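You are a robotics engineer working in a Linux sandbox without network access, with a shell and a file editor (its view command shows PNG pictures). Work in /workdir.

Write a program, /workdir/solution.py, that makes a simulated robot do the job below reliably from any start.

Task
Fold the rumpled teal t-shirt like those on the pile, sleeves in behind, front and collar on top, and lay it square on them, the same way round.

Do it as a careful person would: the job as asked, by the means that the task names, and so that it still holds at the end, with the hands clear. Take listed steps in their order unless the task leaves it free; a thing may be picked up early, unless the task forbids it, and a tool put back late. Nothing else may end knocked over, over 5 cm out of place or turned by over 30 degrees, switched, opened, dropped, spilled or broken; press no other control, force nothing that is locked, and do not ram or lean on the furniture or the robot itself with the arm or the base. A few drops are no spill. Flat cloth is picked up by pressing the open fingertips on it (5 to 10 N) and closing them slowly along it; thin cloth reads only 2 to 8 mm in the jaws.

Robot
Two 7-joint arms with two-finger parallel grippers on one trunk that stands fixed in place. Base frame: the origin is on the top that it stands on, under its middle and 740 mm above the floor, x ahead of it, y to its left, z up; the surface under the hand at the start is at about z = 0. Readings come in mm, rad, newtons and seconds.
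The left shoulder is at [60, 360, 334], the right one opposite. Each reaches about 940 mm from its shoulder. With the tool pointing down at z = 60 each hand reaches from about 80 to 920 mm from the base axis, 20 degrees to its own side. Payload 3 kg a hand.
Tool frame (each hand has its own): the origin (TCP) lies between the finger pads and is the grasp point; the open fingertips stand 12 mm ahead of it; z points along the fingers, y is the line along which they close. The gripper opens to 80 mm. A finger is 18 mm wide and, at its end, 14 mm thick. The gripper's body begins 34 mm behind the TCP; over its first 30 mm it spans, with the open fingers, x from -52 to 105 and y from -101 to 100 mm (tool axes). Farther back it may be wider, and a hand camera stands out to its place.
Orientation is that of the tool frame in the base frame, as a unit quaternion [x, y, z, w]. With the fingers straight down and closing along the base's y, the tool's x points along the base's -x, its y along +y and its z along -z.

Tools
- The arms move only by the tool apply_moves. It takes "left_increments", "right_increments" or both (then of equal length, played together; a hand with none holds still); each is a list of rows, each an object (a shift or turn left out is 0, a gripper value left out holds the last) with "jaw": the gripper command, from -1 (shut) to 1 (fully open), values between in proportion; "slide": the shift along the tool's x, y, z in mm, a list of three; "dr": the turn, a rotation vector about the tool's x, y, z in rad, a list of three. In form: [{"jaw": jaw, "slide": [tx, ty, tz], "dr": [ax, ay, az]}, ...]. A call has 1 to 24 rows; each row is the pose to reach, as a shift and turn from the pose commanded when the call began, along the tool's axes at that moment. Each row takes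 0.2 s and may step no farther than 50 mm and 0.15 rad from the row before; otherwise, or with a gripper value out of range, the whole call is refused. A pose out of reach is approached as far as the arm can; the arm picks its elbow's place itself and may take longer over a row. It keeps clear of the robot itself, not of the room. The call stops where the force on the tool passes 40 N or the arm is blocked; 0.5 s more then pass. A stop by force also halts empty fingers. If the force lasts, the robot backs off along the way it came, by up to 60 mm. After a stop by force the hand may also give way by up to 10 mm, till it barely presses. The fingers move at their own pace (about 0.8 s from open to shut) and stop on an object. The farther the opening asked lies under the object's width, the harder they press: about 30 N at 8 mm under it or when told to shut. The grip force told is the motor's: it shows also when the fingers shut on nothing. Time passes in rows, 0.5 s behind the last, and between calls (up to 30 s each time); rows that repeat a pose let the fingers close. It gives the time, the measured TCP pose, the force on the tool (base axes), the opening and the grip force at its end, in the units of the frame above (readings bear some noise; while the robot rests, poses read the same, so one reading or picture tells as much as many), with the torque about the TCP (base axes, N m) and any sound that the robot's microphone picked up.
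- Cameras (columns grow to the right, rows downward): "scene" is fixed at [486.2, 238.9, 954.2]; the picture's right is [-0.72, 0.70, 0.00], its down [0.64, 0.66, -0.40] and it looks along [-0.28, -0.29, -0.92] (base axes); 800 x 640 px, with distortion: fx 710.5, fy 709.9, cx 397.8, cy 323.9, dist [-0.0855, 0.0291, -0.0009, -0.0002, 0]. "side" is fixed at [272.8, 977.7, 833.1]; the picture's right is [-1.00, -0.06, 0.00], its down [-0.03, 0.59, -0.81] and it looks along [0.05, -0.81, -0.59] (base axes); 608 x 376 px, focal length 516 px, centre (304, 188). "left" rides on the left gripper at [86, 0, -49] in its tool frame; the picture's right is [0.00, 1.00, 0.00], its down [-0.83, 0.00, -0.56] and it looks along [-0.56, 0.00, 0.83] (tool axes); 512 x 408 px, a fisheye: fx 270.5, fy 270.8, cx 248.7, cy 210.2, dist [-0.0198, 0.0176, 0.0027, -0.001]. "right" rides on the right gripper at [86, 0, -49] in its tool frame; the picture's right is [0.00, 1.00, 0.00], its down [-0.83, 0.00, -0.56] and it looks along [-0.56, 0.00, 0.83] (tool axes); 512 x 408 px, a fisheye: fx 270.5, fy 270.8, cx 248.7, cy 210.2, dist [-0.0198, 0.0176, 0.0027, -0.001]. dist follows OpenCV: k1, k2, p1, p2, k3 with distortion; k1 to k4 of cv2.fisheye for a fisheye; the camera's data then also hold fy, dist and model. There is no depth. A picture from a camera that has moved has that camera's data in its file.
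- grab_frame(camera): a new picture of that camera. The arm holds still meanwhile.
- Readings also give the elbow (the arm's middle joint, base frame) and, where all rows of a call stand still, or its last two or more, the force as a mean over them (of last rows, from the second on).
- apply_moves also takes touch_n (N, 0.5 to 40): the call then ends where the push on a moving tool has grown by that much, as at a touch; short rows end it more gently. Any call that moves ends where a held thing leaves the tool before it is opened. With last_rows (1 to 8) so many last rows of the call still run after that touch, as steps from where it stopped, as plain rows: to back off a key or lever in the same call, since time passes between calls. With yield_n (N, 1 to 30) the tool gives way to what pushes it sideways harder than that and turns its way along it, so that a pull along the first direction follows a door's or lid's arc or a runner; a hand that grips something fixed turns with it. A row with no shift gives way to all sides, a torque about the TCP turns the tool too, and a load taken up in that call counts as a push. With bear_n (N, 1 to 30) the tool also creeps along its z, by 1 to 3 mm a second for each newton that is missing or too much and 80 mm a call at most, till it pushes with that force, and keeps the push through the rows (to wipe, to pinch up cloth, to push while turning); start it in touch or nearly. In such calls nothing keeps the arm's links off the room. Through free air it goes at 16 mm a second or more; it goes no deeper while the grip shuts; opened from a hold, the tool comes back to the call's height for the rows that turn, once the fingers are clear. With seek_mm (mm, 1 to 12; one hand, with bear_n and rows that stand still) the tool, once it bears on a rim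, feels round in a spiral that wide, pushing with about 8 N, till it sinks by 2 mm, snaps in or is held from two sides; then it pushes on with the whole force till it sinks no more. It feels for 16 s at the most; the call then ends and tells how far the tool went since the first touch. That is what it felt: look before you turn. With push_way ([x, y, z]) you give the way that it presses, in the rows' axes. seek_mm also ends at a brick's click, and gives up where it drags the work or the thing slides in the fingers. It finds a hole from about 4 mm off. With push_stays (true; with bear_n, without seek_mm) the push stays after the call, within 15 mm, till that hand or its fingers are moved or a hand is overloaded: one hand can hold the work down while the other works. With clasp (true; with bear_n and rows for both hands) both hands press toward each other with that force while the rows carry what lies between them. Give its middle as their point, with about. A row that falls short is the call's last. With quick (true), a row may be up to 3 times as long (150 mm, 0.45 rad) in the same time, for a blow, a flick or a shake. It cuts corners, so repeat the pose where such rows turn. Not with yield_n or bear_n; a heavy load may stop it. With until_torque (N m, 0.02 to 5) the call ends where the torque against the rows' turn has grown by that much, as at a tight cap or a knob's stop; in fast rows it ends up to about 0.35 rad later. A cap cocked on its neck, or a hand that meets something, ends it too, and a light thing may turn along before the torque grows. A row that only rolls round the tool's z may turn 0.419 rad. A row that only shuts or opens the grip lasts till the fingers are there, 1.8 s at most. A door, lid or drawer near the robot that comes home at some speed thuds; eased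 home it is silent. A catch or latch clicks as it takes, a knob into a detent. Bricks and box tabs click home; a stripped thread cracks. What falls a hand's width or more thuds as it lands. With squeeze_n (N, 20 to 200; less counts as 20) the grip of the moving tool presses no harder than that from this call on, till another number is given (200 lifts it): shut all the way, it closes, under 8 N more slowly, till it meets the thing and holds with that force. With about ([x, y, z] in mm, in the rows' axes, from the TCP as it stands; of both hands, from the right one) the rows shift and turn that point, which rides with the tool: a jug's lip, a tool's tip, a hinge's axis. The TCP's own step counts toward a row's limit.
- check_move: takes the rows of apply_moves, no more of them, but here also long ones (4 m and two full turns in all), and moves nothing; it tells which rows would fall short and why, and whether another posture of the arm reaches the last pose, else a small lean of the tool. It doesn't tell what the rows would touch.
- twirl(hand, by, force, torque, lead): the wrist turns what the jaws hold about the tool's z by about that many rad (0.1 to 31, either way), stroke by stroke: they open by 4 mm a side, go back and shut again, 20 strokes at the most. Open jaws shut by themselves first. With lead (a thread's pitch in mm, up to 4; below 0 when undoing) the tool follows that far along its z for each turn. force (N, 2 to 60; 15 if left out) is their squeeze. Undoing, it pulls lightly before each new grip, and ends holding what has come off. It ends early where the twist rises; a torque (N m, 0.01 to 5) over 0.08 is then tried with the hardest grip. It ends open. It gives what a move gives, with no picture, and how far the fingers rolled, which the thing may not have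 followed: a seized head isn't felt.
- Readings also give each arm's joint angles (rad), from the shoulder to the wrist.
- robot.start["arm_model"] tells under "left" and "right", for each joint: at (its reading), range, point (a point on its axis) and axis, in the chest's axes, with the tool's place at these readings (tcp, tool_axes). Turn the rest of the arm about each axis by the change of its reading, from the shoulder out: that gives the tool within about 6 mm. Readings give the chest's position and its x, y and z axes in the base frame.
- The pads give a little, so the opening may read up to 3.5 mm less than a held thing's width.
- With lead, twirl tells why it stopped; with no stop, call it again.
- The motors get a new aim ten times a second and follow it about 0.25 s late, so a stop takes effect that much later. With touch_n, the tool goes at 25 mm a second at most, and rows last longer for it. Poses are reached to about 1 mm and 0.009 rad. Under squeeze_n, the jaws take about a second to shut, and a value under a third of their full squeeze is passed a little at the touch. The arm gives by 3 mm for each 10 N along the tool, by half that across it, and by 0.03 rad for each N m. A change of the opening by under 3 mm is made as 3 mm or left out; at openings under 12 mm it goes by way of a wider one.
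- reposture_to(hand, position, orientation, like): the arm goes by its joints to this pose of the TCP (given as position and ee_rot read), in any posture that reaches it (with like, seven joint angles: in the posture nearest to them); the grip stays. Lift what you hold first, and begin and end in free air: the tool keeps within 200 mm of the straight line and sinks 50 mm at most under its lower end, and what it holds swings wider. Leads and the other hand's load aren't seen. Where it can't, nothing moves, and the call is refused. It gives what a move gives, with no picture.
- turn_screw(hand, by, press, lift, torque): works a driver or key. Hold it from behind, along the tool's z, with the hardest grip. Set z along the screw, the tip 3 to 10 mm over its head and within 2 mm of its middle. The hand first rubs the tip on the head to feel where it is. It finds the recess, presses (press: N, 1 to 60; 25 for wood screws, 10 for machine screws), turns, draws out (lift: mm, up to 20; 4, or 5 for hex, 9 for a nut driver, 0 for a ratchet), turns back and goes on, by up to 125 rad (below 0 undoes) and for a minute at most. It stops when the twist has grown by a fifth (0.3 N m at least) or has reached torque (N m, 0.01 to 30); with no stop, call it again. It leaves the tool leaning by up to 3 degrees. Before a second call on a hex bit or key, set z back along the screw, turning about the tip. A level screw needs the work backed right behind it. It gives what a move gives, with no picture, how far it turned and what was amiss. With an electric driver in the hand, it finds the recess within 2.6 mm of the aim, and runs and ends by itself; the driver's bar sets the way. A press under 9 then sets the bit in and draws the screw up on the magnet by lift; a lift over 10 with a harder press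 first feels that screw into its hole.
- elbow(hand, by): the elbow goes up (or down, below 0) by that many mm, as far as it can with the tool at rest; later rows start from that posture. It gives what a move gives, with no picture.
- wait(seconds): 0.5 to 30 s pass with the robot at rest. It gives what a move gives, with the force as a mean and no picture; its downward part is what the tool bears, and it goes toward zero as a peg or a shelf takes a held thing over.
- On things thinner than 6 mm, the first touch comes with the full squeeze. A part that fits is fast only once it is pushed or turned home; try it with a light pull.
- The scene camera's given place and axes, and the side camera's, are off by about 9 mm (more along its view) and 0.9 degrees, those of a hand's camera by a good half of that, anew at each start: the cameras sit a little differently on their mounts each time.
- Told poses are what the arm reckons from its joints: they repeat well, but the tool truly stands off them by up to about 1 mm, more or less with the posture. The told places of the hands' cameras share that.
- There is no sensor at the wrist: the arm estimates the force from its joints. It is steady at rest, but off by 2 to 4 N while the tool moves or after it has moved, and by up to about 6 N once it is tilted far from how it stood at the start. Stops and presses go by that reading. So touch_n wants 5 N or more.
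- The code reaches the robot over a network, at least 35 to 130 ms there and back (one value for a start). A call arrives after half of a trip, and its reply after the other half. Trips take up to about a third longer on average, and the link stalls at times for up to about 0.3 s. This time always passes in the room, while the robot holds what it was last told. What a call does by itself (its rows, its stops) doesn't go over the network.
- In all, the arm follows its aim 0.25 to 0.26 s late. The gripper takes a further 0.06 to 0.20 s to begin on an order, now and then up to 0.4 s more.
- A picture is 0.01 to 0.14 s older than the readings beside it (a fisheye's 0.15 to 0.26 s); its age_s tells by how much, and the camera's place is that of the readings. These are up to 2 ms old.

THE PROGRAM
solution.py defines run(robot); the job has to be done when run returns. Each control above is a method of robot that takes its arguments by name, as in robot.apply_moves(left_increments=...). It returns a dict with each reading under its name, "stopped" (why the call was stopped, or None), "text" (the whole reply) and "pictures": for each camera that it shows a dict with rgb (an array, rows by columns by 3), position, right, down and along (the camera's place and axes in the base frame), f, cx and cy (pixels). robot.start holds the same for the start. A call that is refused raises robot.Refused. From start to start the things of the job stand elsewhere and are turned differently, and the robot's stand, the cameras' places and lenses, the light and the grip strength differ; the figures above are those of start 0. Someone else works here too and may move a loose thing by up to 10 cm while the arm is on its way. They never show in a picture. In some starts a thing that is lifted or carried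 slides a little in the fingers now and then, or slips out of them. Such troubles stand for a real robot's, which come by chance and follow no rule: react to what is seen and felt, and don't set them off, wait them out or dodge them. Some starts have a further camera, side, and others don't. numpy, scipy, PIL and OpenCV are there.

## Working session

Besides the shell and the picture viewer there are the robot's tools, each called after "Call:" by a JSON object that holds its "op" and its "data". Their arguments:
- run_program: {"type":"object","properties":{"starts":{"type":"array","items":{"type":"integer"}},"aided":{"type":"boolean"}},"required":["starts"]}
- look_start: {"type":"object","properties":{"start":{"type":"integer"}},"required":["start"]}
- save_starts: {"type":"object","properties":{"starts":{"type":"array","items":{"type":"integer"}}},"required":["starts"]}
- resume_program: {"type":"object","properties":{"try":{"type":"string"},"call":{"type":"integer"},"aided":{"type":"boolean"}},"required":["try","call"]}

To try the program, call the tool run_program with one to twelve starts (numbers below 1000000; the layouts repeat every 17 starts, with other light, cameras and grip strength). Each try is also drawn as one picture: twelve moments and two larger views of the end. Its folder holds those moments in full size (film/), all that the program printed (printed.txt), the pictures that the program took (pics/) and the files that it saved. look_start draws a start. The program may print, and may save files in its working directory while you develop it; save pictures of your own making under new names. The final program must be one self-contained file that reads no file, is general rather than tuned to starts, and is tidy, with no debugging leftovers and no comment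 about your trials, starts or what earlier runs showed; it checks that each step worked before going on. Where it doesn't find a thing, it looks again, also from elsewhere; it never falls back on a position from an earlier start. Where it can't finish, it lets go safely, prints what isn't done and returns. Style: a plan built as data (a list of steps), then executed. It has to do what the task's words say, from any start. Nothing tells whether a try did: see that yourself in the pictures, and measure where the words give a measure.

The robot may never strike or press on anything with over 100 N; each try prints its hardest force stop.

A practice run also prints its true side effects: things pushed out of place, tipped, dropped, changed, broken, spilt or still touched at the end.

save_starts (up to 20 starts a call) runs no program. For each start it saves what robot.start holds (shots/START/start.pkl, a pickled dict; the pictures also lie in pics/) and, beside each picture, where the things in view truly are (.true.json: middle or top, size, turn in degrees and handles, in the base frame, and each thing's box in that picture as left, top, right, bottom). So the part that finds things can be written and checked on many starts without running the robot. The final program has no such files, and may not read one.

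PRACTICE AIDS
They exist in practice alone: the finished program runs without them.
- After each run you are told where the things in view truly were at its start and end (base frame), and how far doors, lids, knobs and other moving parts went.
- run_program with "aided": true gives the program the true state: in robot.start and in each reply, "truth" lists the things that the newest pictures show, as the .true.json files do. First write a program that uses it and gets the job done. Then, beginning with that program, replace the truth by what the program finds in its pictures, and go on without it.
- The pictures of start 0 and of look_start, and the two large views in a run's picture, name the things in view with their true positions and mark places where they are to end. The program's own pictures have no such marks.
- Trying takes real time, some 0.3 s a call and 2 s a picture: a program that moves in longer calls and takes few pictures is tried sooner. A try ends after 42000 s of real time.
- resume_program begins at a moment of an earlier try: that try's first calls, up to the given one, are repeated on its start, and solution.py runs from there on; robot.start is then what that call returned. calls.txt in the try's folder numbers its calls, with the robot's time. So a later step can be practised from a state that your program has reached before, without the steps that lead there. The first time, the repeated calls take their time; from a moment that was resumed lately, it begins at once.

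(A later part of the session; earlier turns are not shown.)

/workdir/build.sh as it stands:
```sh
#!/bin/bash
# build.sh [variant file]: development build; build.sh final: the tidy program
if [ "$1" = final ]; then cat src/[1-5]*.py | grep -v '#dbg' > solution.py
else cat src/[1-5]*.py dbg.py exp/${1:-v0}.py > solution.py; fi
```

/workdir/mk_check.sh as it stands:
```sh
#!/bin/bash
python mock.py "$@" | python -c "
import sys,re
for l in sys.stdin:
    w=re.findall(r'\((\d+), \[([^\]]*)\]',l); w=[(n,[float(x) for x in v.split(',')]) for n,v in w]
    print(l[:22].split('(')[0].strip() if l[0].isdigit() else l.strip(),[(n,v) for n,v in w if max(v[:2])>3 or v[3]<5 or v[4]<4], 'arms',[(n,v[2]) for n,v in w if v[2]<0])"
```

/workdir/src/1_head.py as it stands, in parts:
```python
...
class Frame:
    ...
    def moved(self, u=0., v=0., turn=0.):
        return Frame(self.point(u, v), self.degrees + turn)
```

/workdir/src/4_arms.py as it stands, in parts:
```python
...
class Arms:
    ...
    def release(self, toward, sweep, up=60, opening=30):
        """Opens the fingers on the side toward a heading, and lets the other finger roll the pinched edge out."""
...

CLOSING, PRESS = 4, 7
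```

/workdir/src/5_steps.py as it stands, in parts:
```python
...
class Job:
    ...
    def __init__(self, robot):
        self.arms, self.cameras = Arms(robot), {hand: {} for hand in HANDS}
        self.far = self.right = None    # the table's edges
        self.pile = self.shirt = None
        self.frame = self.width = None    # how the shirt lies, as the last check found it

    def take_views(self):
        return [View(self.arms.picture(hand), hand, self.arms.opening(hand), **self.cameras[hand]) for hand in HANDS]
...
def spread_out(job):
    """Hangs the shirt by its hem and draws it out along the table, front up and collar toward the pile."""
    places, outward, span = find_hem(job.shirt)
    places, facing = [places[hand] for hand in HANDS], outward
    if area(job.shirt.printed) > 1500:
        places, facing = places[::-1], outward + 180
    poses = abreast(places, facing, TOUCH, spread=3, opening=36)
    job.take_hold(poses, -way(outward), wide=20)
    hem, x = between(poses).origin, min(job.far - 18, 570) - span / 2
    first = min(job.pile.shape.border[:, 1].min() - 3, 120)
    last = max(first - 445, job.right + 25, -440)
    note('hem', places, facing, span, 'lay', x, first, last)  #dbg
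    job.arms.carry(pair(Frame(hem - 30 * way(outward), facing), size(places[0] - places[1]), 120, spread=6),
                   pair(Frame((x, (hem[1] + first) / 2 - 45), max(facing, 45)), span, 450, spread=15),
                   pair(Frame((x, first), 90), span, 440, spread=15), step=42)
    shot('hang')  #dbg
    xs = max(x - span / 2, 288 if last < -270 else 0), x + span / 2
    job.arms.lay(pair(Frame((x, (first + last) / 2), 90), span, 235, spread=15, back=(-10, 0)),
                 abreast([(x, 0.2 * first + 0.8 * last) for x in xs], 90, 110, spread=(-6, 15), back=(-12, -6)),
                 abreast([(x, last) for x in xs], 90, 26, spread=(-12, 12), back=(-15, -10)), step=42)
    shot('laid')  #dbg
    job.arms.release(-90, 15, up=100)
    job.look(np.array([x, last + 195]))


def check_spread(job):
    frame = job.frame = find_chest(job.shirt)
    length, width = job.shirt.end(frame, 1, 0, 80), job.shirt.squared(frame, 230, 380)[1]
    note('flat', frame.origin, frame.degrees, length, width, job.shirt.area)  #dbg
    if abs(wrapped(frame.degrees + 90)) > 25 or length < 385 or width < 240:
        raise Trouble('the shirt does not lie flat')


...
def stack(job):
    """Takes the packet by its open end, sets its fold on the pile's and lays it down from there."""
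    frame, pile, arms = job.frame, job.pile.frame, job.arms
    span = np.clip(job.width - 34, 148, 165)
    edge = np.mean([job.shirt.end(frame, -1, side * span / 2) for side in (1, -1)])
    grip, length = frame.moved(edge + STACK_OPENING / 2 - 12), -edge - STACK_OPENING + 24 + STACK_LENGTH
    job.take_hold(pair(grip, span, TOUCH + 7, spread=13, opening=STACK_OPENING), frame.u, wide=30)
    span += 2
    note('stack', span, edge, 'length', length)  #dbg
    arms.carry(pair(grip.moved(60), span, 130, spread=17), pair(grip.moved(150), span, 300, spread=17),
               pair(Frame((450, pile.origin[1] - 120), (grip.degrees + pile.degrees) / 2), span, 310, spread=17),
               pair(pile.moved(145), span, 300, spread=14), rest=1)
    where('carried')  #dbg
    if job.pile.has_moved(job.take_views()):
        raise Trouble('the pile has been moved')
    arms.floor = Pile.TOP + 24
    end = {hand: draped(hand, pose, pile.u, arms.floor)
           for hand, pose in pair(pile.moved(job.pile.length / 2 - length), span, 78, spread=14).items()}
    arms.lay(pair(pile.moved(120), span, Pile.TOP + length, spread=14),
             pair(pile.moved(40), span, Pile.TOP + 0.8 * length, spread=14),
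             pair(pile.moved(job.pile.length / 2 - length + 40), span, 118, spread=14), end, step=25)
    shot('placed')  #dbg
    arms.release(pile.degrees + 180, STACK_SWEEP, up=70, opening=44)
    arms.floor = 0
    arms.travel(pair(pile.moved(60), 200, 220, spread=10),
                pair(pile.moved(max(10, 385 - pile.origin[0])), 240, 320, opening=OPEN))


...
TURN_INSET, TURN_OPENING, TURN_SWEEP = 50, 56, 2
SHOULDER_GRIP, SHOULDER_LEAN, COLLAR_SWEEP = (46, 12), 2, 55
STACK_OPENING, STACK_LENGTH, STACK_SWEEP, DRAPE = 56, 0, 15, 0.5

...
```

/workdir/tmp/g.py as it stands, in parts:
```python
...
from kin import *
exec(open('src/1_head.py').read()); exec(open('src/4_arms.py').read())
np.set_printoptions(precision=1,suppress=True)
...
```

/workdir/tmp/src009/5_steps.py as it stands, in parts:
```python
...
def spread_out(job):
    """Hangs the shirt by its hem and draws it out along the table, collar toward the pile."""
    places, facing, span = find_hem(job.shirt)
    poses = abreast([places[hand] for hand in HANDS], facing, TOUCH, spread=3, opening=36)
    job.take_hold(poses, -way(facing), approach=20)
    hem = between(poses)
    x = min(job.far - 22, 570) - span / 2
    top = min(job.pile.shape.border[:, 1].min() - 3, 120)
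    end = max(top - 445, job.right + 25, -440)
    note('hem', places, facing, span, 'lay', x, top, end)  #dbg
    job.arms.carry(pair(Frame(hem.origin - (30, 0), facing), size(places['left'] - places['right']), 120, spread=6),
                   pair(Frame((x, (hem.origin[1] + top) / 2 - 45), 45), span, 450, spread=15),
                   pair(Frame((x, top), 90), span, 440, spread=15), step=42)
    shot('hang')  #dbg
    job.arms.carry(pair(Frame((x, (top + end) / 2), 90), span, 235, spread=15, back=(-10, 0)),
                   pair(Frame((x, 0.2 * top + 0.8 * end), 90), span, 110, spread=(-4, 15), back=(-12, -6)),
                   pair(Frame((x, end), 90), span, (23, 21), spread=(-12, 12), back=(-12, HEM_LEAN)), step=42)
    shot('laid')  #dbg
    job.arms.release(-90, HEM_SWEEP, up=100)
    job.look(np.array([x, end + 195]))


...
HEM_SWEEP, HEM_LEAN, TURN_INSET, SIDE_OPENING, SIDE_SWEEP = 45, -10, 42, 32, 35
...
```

View /workdir/tmp/a.png

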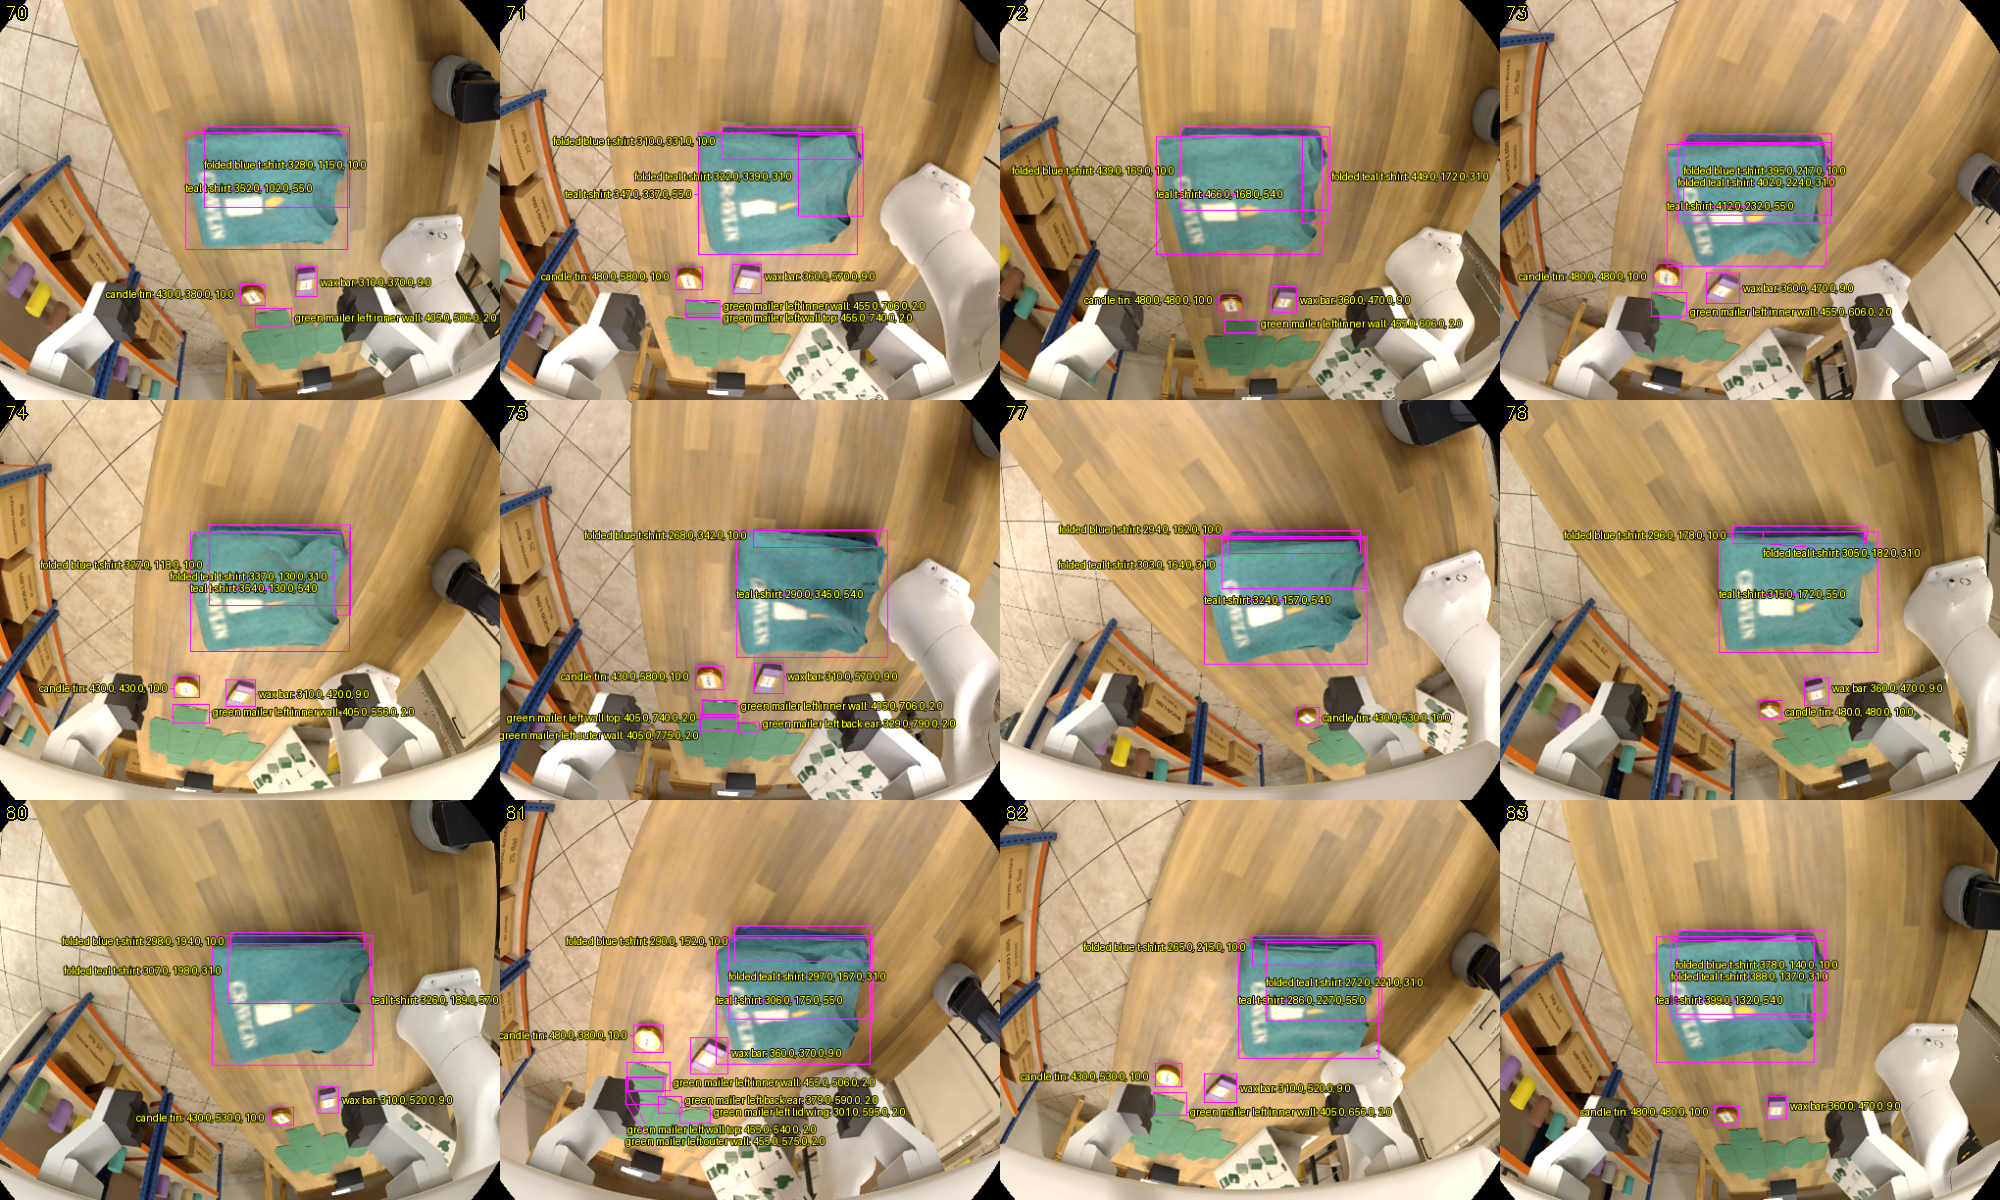

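```bash
cd /workdir && for d in runs/008_* runs/009_* runs/010_*; do k=${d##*start}; echo "$k L$((k%17)) $(grep -E '^flat' $d/log.txt | sed 's/.*\] //') | $(grep -E '^hem \[|^hem \{' $d/log.txt | sed 's/.*lay//') | $(grep '\] laid' $d/log.txt | sed 's/| q.*//; s/.*laid//; s/Fz[-0-9]* //g') | T $(grep -E '^turned' $d/log.txt | sed 's/.*length//;s/out.*//')"; done; grep -A1 -E "END spread|END turn" runs/010_start80/log.txt runs/010_start75/log.txt runs/010_start82/log.txt runs/010_start74/log.txt| grep own
```

```text
34 L0 -88.105 421.576 134240.0 |  441.0 91.0 -354.0 |  | l [301, -352, 24] o3.1 | r [580, -353, 24] o2.5  | T  431.599 width 241.862
35 L1 -90.032 420.537 131088.0 |  441.0 120 -325 |  | l [304, -324, 25] o3.2 | r [580, -328, 28] o3.4  | T  421.404 width 272.163
36 L2 -89.447 404.651 129916.0 |  399.0 9.0 -436.0 |  | l [262, -437, 28] o3.5 | r [537, -435, 24] o2.7  | T  414.137 width 242.087
37 L3 -87.05 426.373 131892.0 |  441.0 120 -325 |  | l [306, -324, 25] o2.9 | r [580, -324, 25] o3.4  | T  434.687 width 244.006
40 L6 -85.366 416.248 124056.0 |  397.0 19.0 -426.0 |  | l [262, -426, 25] o2.7 | r [532, -428, 27] o3.6  | T  430.062 width 242.34
41 L7 -87.819 418.874 125008.0 |  397.0 120 -325 |  | l [260, -327, 28] o2.9 | r [534, -326, 26] o3.1  | T  411.008 width 282.292
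43 L9 -88.269 423.936 134680.0 |  397.0 39.004 -405.996 |  | l [259, -406, 26] o2.8 | r [536, -405, 23] o2.5  | T  430.428 width 245.888
45 L11 -86.994 415.276 123176.0 |  397.0 89.0 -356.0 |  | l [262, -355, 25] o2.2 | r [535, -354, 26] o2.6  | T  424.123 width 260.41
46 L12 -86.989 428.01 126872.0 |  399.0 83.0 -362.0 |  | l [265, -363, 27] o3.7 | r [537, -361, 25] o3.6  | T  404.068 width 282.527
47 L13 -89.957 427.819 133640.0 |  441.0 37.0 -408.0 |  | l [305, -406, 24] o3.4 | r [578, -410, 28] o3.7  | T  436.663 width 243.704
48 L14 -86.795 421.357 126896.0 |  397.0 99.004 -345.996 |  | l [260, -346, 26] o3.2 | r [534, -346, 25] o2.6  | T  434.871 width 251.208
50 L16 -88.615 422.898 129120.0 |  441.0 120 -325 |  | l [304, -324, 25] o3.4 | r [580, -323, 27] o2.7  | T  440.233 width 240.823
51 L0 -90.988 423.879 133016.0 |  433.0 91.052 -353.948 |  | l [293, -355, 25] o2.7 | r [571, -353, 21] o3.4  | T  418.952 width 286.717
52 L1 -85.841 423.886 133124.0 |  433.0 120 -325 |  | l [297, -324, 22] o2.4 | r [570, -323, 19] o3.3  | T  439.0 width 248.502
53 L2 -82.346 412.591 125284.0 |  399.0 9.0 -436.0 |  | l [262, -436, 23] o2.4 | r [537, -437, 28] o3.1  | T  424.655 width 241.702
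54 L3 -90.509 425.67 132872.0 |  433.0 120 -325 |  | l [296, -324, 22] o2.8 | r [573, -324, 21] o3.1  | T  436.903 width 249.5
57 L6  |  397.0 17.003 -427.997 |  | T 
58 L7 -83.58 419.342 125764.0 |  399.0 120 -325 |  | l [262, -323, 22] o2.4 | r [535, -325, 29] o3.4  | T  432.144 width 249.444
60 L9  |  397.0 39.0 -406.0 |  | T 
62 L11 -87.829 422.476 127944.0 |  399.0 89.0 -356.0 |  | l [263, -358, 24] o3.2 | r [536, -357, 21] o3.2  | T  420.039 width 287.035
63 L12  |  399.0 83.0 -362.0 |  | l [264, -363, 24] o3.0 | r [537, -361, 28] o3.6  | T 
64 L13 -92.798 434.52 132324.0 |  433.0 37.0 -408.0 |  | l [294, -407, 22] o3.4 | r [571, -408, 20] o3.4  | T  432.117 width 244.558
65 L14 -86.566 435.753 124540.0 |  397.0 99.004 -345.996 |  | l [263, -348, 26] o3.0 | r [535, -345, 18] o4.0  | T  437.314 width 244.567
67 L16 -82.734 419.053 127728.0 |  433.0 120 -325 |  | l [298, -325, 24] o2.9 | r [568, -325, 28] o3.6  | T  432.958 width 252.21
70 L2 -86.04 430.227 296.175 123920.0 |  401.0 9.0 -436.0 |  | l [287, -437, 28] o3.2 | r [540, -436, 26] o3.2  | T  434.772 width 246.242 
71 L3 -86.278 422.999 302.809 130784.0 |  433.0 120 -325 |  | l [296, -326, 26] o3.5 | r [569, -326, 26] o2.6  | T  433.465 width 246.144 
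72 L4 -86.187 422.164 303.95 130352.0 |  433.0 75.0 -370.0 |  | l [296, -368, 24] o2.4 | r [566, -371, 26] o3.1  | T  433.758 width 245.061 
73 L5 -84.739 428.623 304.462 133140.0 |  433.0 107.0 -338.0 |  | l [298, -339, 28] o2.8 | r [571, -337, 25] o3.4  | T  438.405 width 243.464 
74 L6 -87.093 421.912 295.433 123020.0 |  403.0 19.048 -425.952 |  | l [286, -426, 25] o4.1 | r [541, -426, 24] o3.7  | T  435.053 width 245.375 
75 L7 -86.836 396.042 291.422 117832.0 |  403.0 120 -325 |  | l [288, -325, 25] o3.6 | r [540, -325, 24] o3.2  | T  426.331 width 234.589 
77 L9 -88.164 420.529 295.068 123360.0 |  403.0 41.0 -404.0 |  | l [289, -404, 27] o2.5 | r [540, -403, 24] o3.4  | T  438.197 width 253.676 
78 L10 -87.482 424.083 306.148 131304.0 |  433.0 63.0 -382.0 |  | l [295, -381, 25] o3.1 | r [572, -382, 26] o2.6  | T  433.327 width 248.931 
80 L12 -85.771 390.517 282.206 110124.0 |  401.0 83.0 -362.0 |  | l [293, -362, 26] o2.0 | r [540, -361, 26] o4.0  | T  404.482 width 237.088 
81 L13 -87.289 426.551 306.519 131224.0 |  433.0 35.009 -409.991 |  | l [292, -410, 27] o4.0 | r [569, -411, 25] o4.0  | T  436.947 width 242.537 
82 L14 -86.943 416.618 293.794 118116.0 |  403.0 97.047 -347.953 |  | l [291, -349, 28] o2.8 | r [540, -348, 26] o2.4  | T  419.334 width 247.321 
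83 L15 -89.259 426.093 305.4 129988.0 |  433.0 37.009 -407.991 |  | l [297, -409, 28] o2.3 | r [574, -409, 28] o2.6  | T  436.026 width 244.006 
runs/010_start80/log.txt-   own [[279, -371, 8], [549, -369, 18], [585, -87, -11], [270, -37, 14]] neck [415, 23, 2] top 31.0
runs/010_start80/log.txt-   own [[492, -408, 3], [345, -435, 27], [361, -109, 9], [556, -67, 5]] neck [300, -28, 2] top 35.0
runs/010_start75/log.txt-   own [[276, -345, 14], [555, -345, 19], [576, -18, -87], [271, -3, 14]] neck [408, 55, 2] top 27.0
runs/010_start75/log.txt-   own [[507, -335, 2], [363, -352, 22], [372, -1, 11], [548, 11, 6]] neck [309, 55, 2] top 28.0
runs/010_start82/log.txt-   own [[283, -376, 8], [547, -353, 21], [567, -46, -89], [276, -23, 14]] neck [413, 36, 2] top 25.0
runs/010_start82/log.txt-   own [[536, -359, 2], [351, -391, 19], [378, -46, 12], [564, -8, 1]] neck [306, 25, 2] top 23.0
runs/010_start74/log.txt-   own [[284, -454, 9], [552, -440, 20], [567, -121, -93], [271, -95, 12]] neck [418, -38, 2] top 22.0
runs/010_start74/log.txt-   own [[532, -450, 2], [360, -477, 23], [379, -135, 13], [549, -121, 1]] neck [307, -67, 2] top 25.0
```

View /workdir/runs/010_start80/film.png

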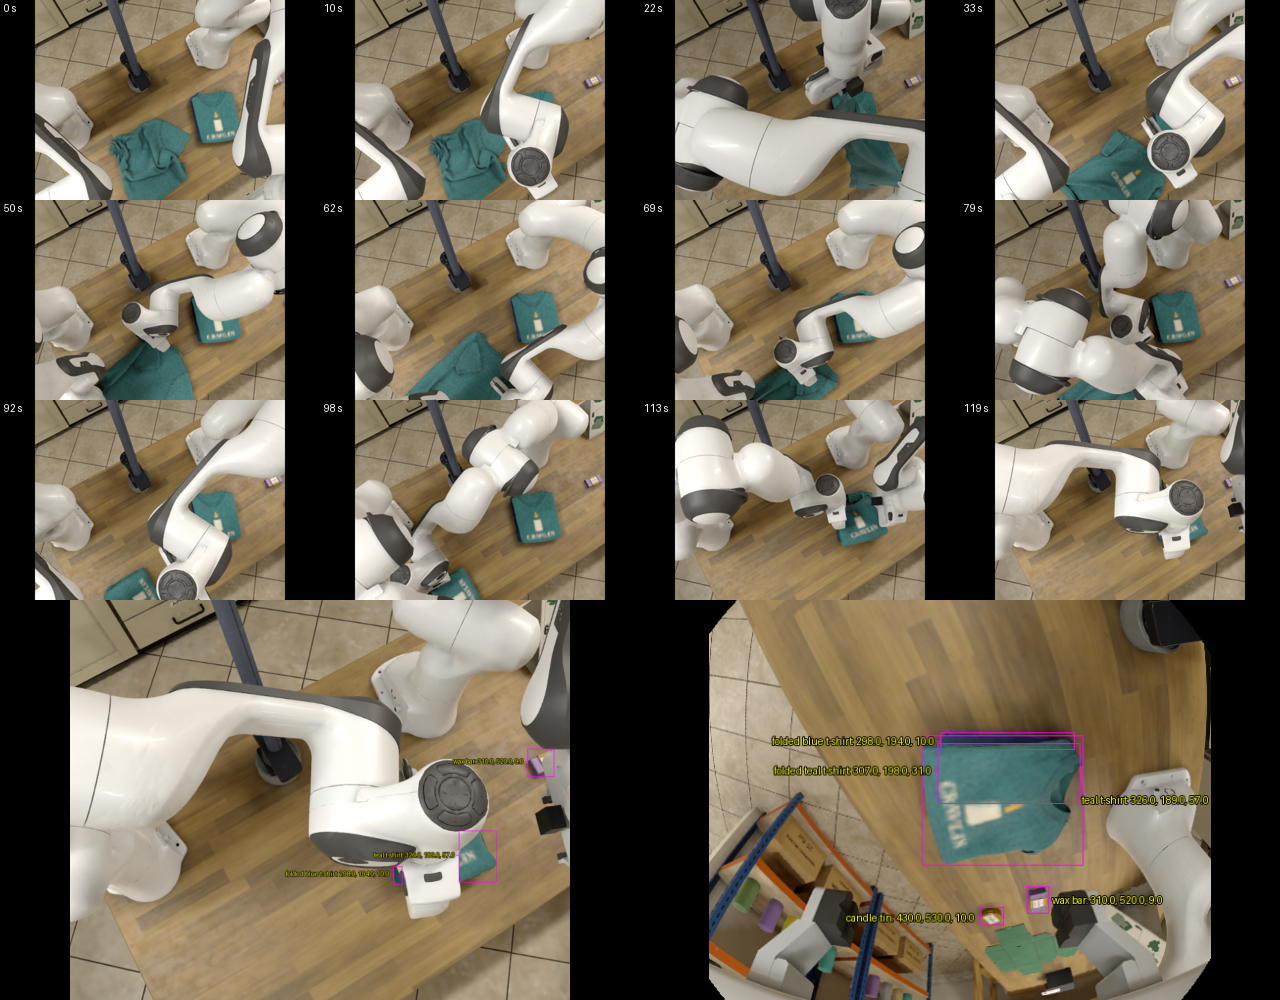

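```bash
cd /workdir && python - <<'E'
p='src/5_steps.py'; s=open(p).read()
s=s.replace("288 if last < -270","276 if last < -270")
s=s.replace('''        self.frame = self.width = None    # how the shirt lies, as the last check found it
''','''        self.frame = self.width = None    # how the shirt lies, as the last check found it
        self.spreads = 0
''')
s=s.replace('''    job.arms.release(-90, 15, up=100)
''','''    job.arms.release(-90, HEM_SWEEP, up=100)
    job.spreads += 1
''')
s=s.replace('''def check_spread(job):
''','''def check_spread(job):
    """A hem that has rolled up a little is worth one more try."""
''').replace("or length < 385 or width < 240:","or length < (405 if job.spreads == 1 else 380) or width < 240:")
s=s.replace('''    frame, pile, arms = job.frame, job.pile.frame, job.arms
''','''    frame, pile, arms = job.frame, job.pile.frame.moved(turn=STACK_TURN), job.arms
''')
s=s.replace("SHOULDER_GRIP, SHOULDER_LEAN, COLLAR_SWEEP = (46, 12), 2, 55","SHOULDER_GRIP, SHOULDER_LEAN, COLLAR_SWEEP = (50, 14), 4, 55\nHEM_SWEEP, STACK_TURN = 25, -2.5")
s=s.replace("STACK_OPENING, STACK_LENGTH, STACK_SWEEP, DRAPE = 56, 0, 15, 0.5","STACK_OPENING, STACK_LENGTH, STACK_SWEEP, DRAPE = 58, 9, 12, 0.5")
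open(p,'w').write(s)
p='src/4_arms.py'; s=open(p).read()
s=s.replace("CLOSING, PRESS = 4, 7","CLOSING, PRESS = 6, 7"); open(p,'w').write(s)
E
echo "def VARIANTS(k): return {}" > exp/v0.py; ./build.sh v0; ./mk_check.sh 0 7 12 | cut -c1-200
```

```text
The shirt lies folded on the pile. [] arms []
0 t 97 stage 5 [] arms [('27', -18.0), ('28', -34.0), ('29', -34.0), ('30', -20.0)]
The shirt lies folded on the pile. [] arms []
7 t 97 stage 5 [] arms [('27', -28.0), ('28', -49.0), ('29', -52.0), ('30', -38.0), ('31', -1.0), ('35', -8.0), ('36', -7.0), ('37', -7.0), ('38', -1.0), ('41', -13.0), ('42', -13.0)]
The shirt lies folded on the pile. [] arms []
12 t 98 stage 5 [] arms [('27', -20.0), ('28', -34.0), ('29', -35.0), ('30', -22.0)]
```

```bash
cd /workdir && ls && wc -l src/*.py solution.py
```

```text
build.sh
cstat.py
dbg.py
ends.py
exp
fake.py
geo.py
kin.py
lib.py
lib_old.py
log.txt
mk.sh
mk_check.sh
mock.py
mont.py
pics
runs
shots
solution.py
src
st.py
start0
t1.py
t2.py
t3.py
t4.py
t_cal.py
t_chk.py
t_flat.py
t_hem.py
t_p.py
t_w.py
t_wood.py
tmp
view.py
vt.py
    73 src/1_head.py
   181 src/2_vision.py
   175 src/3_shapes.py
   220 src/4_arms.py
   360 src/5_steps.py
  1076 solution.py
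  2085 total
```

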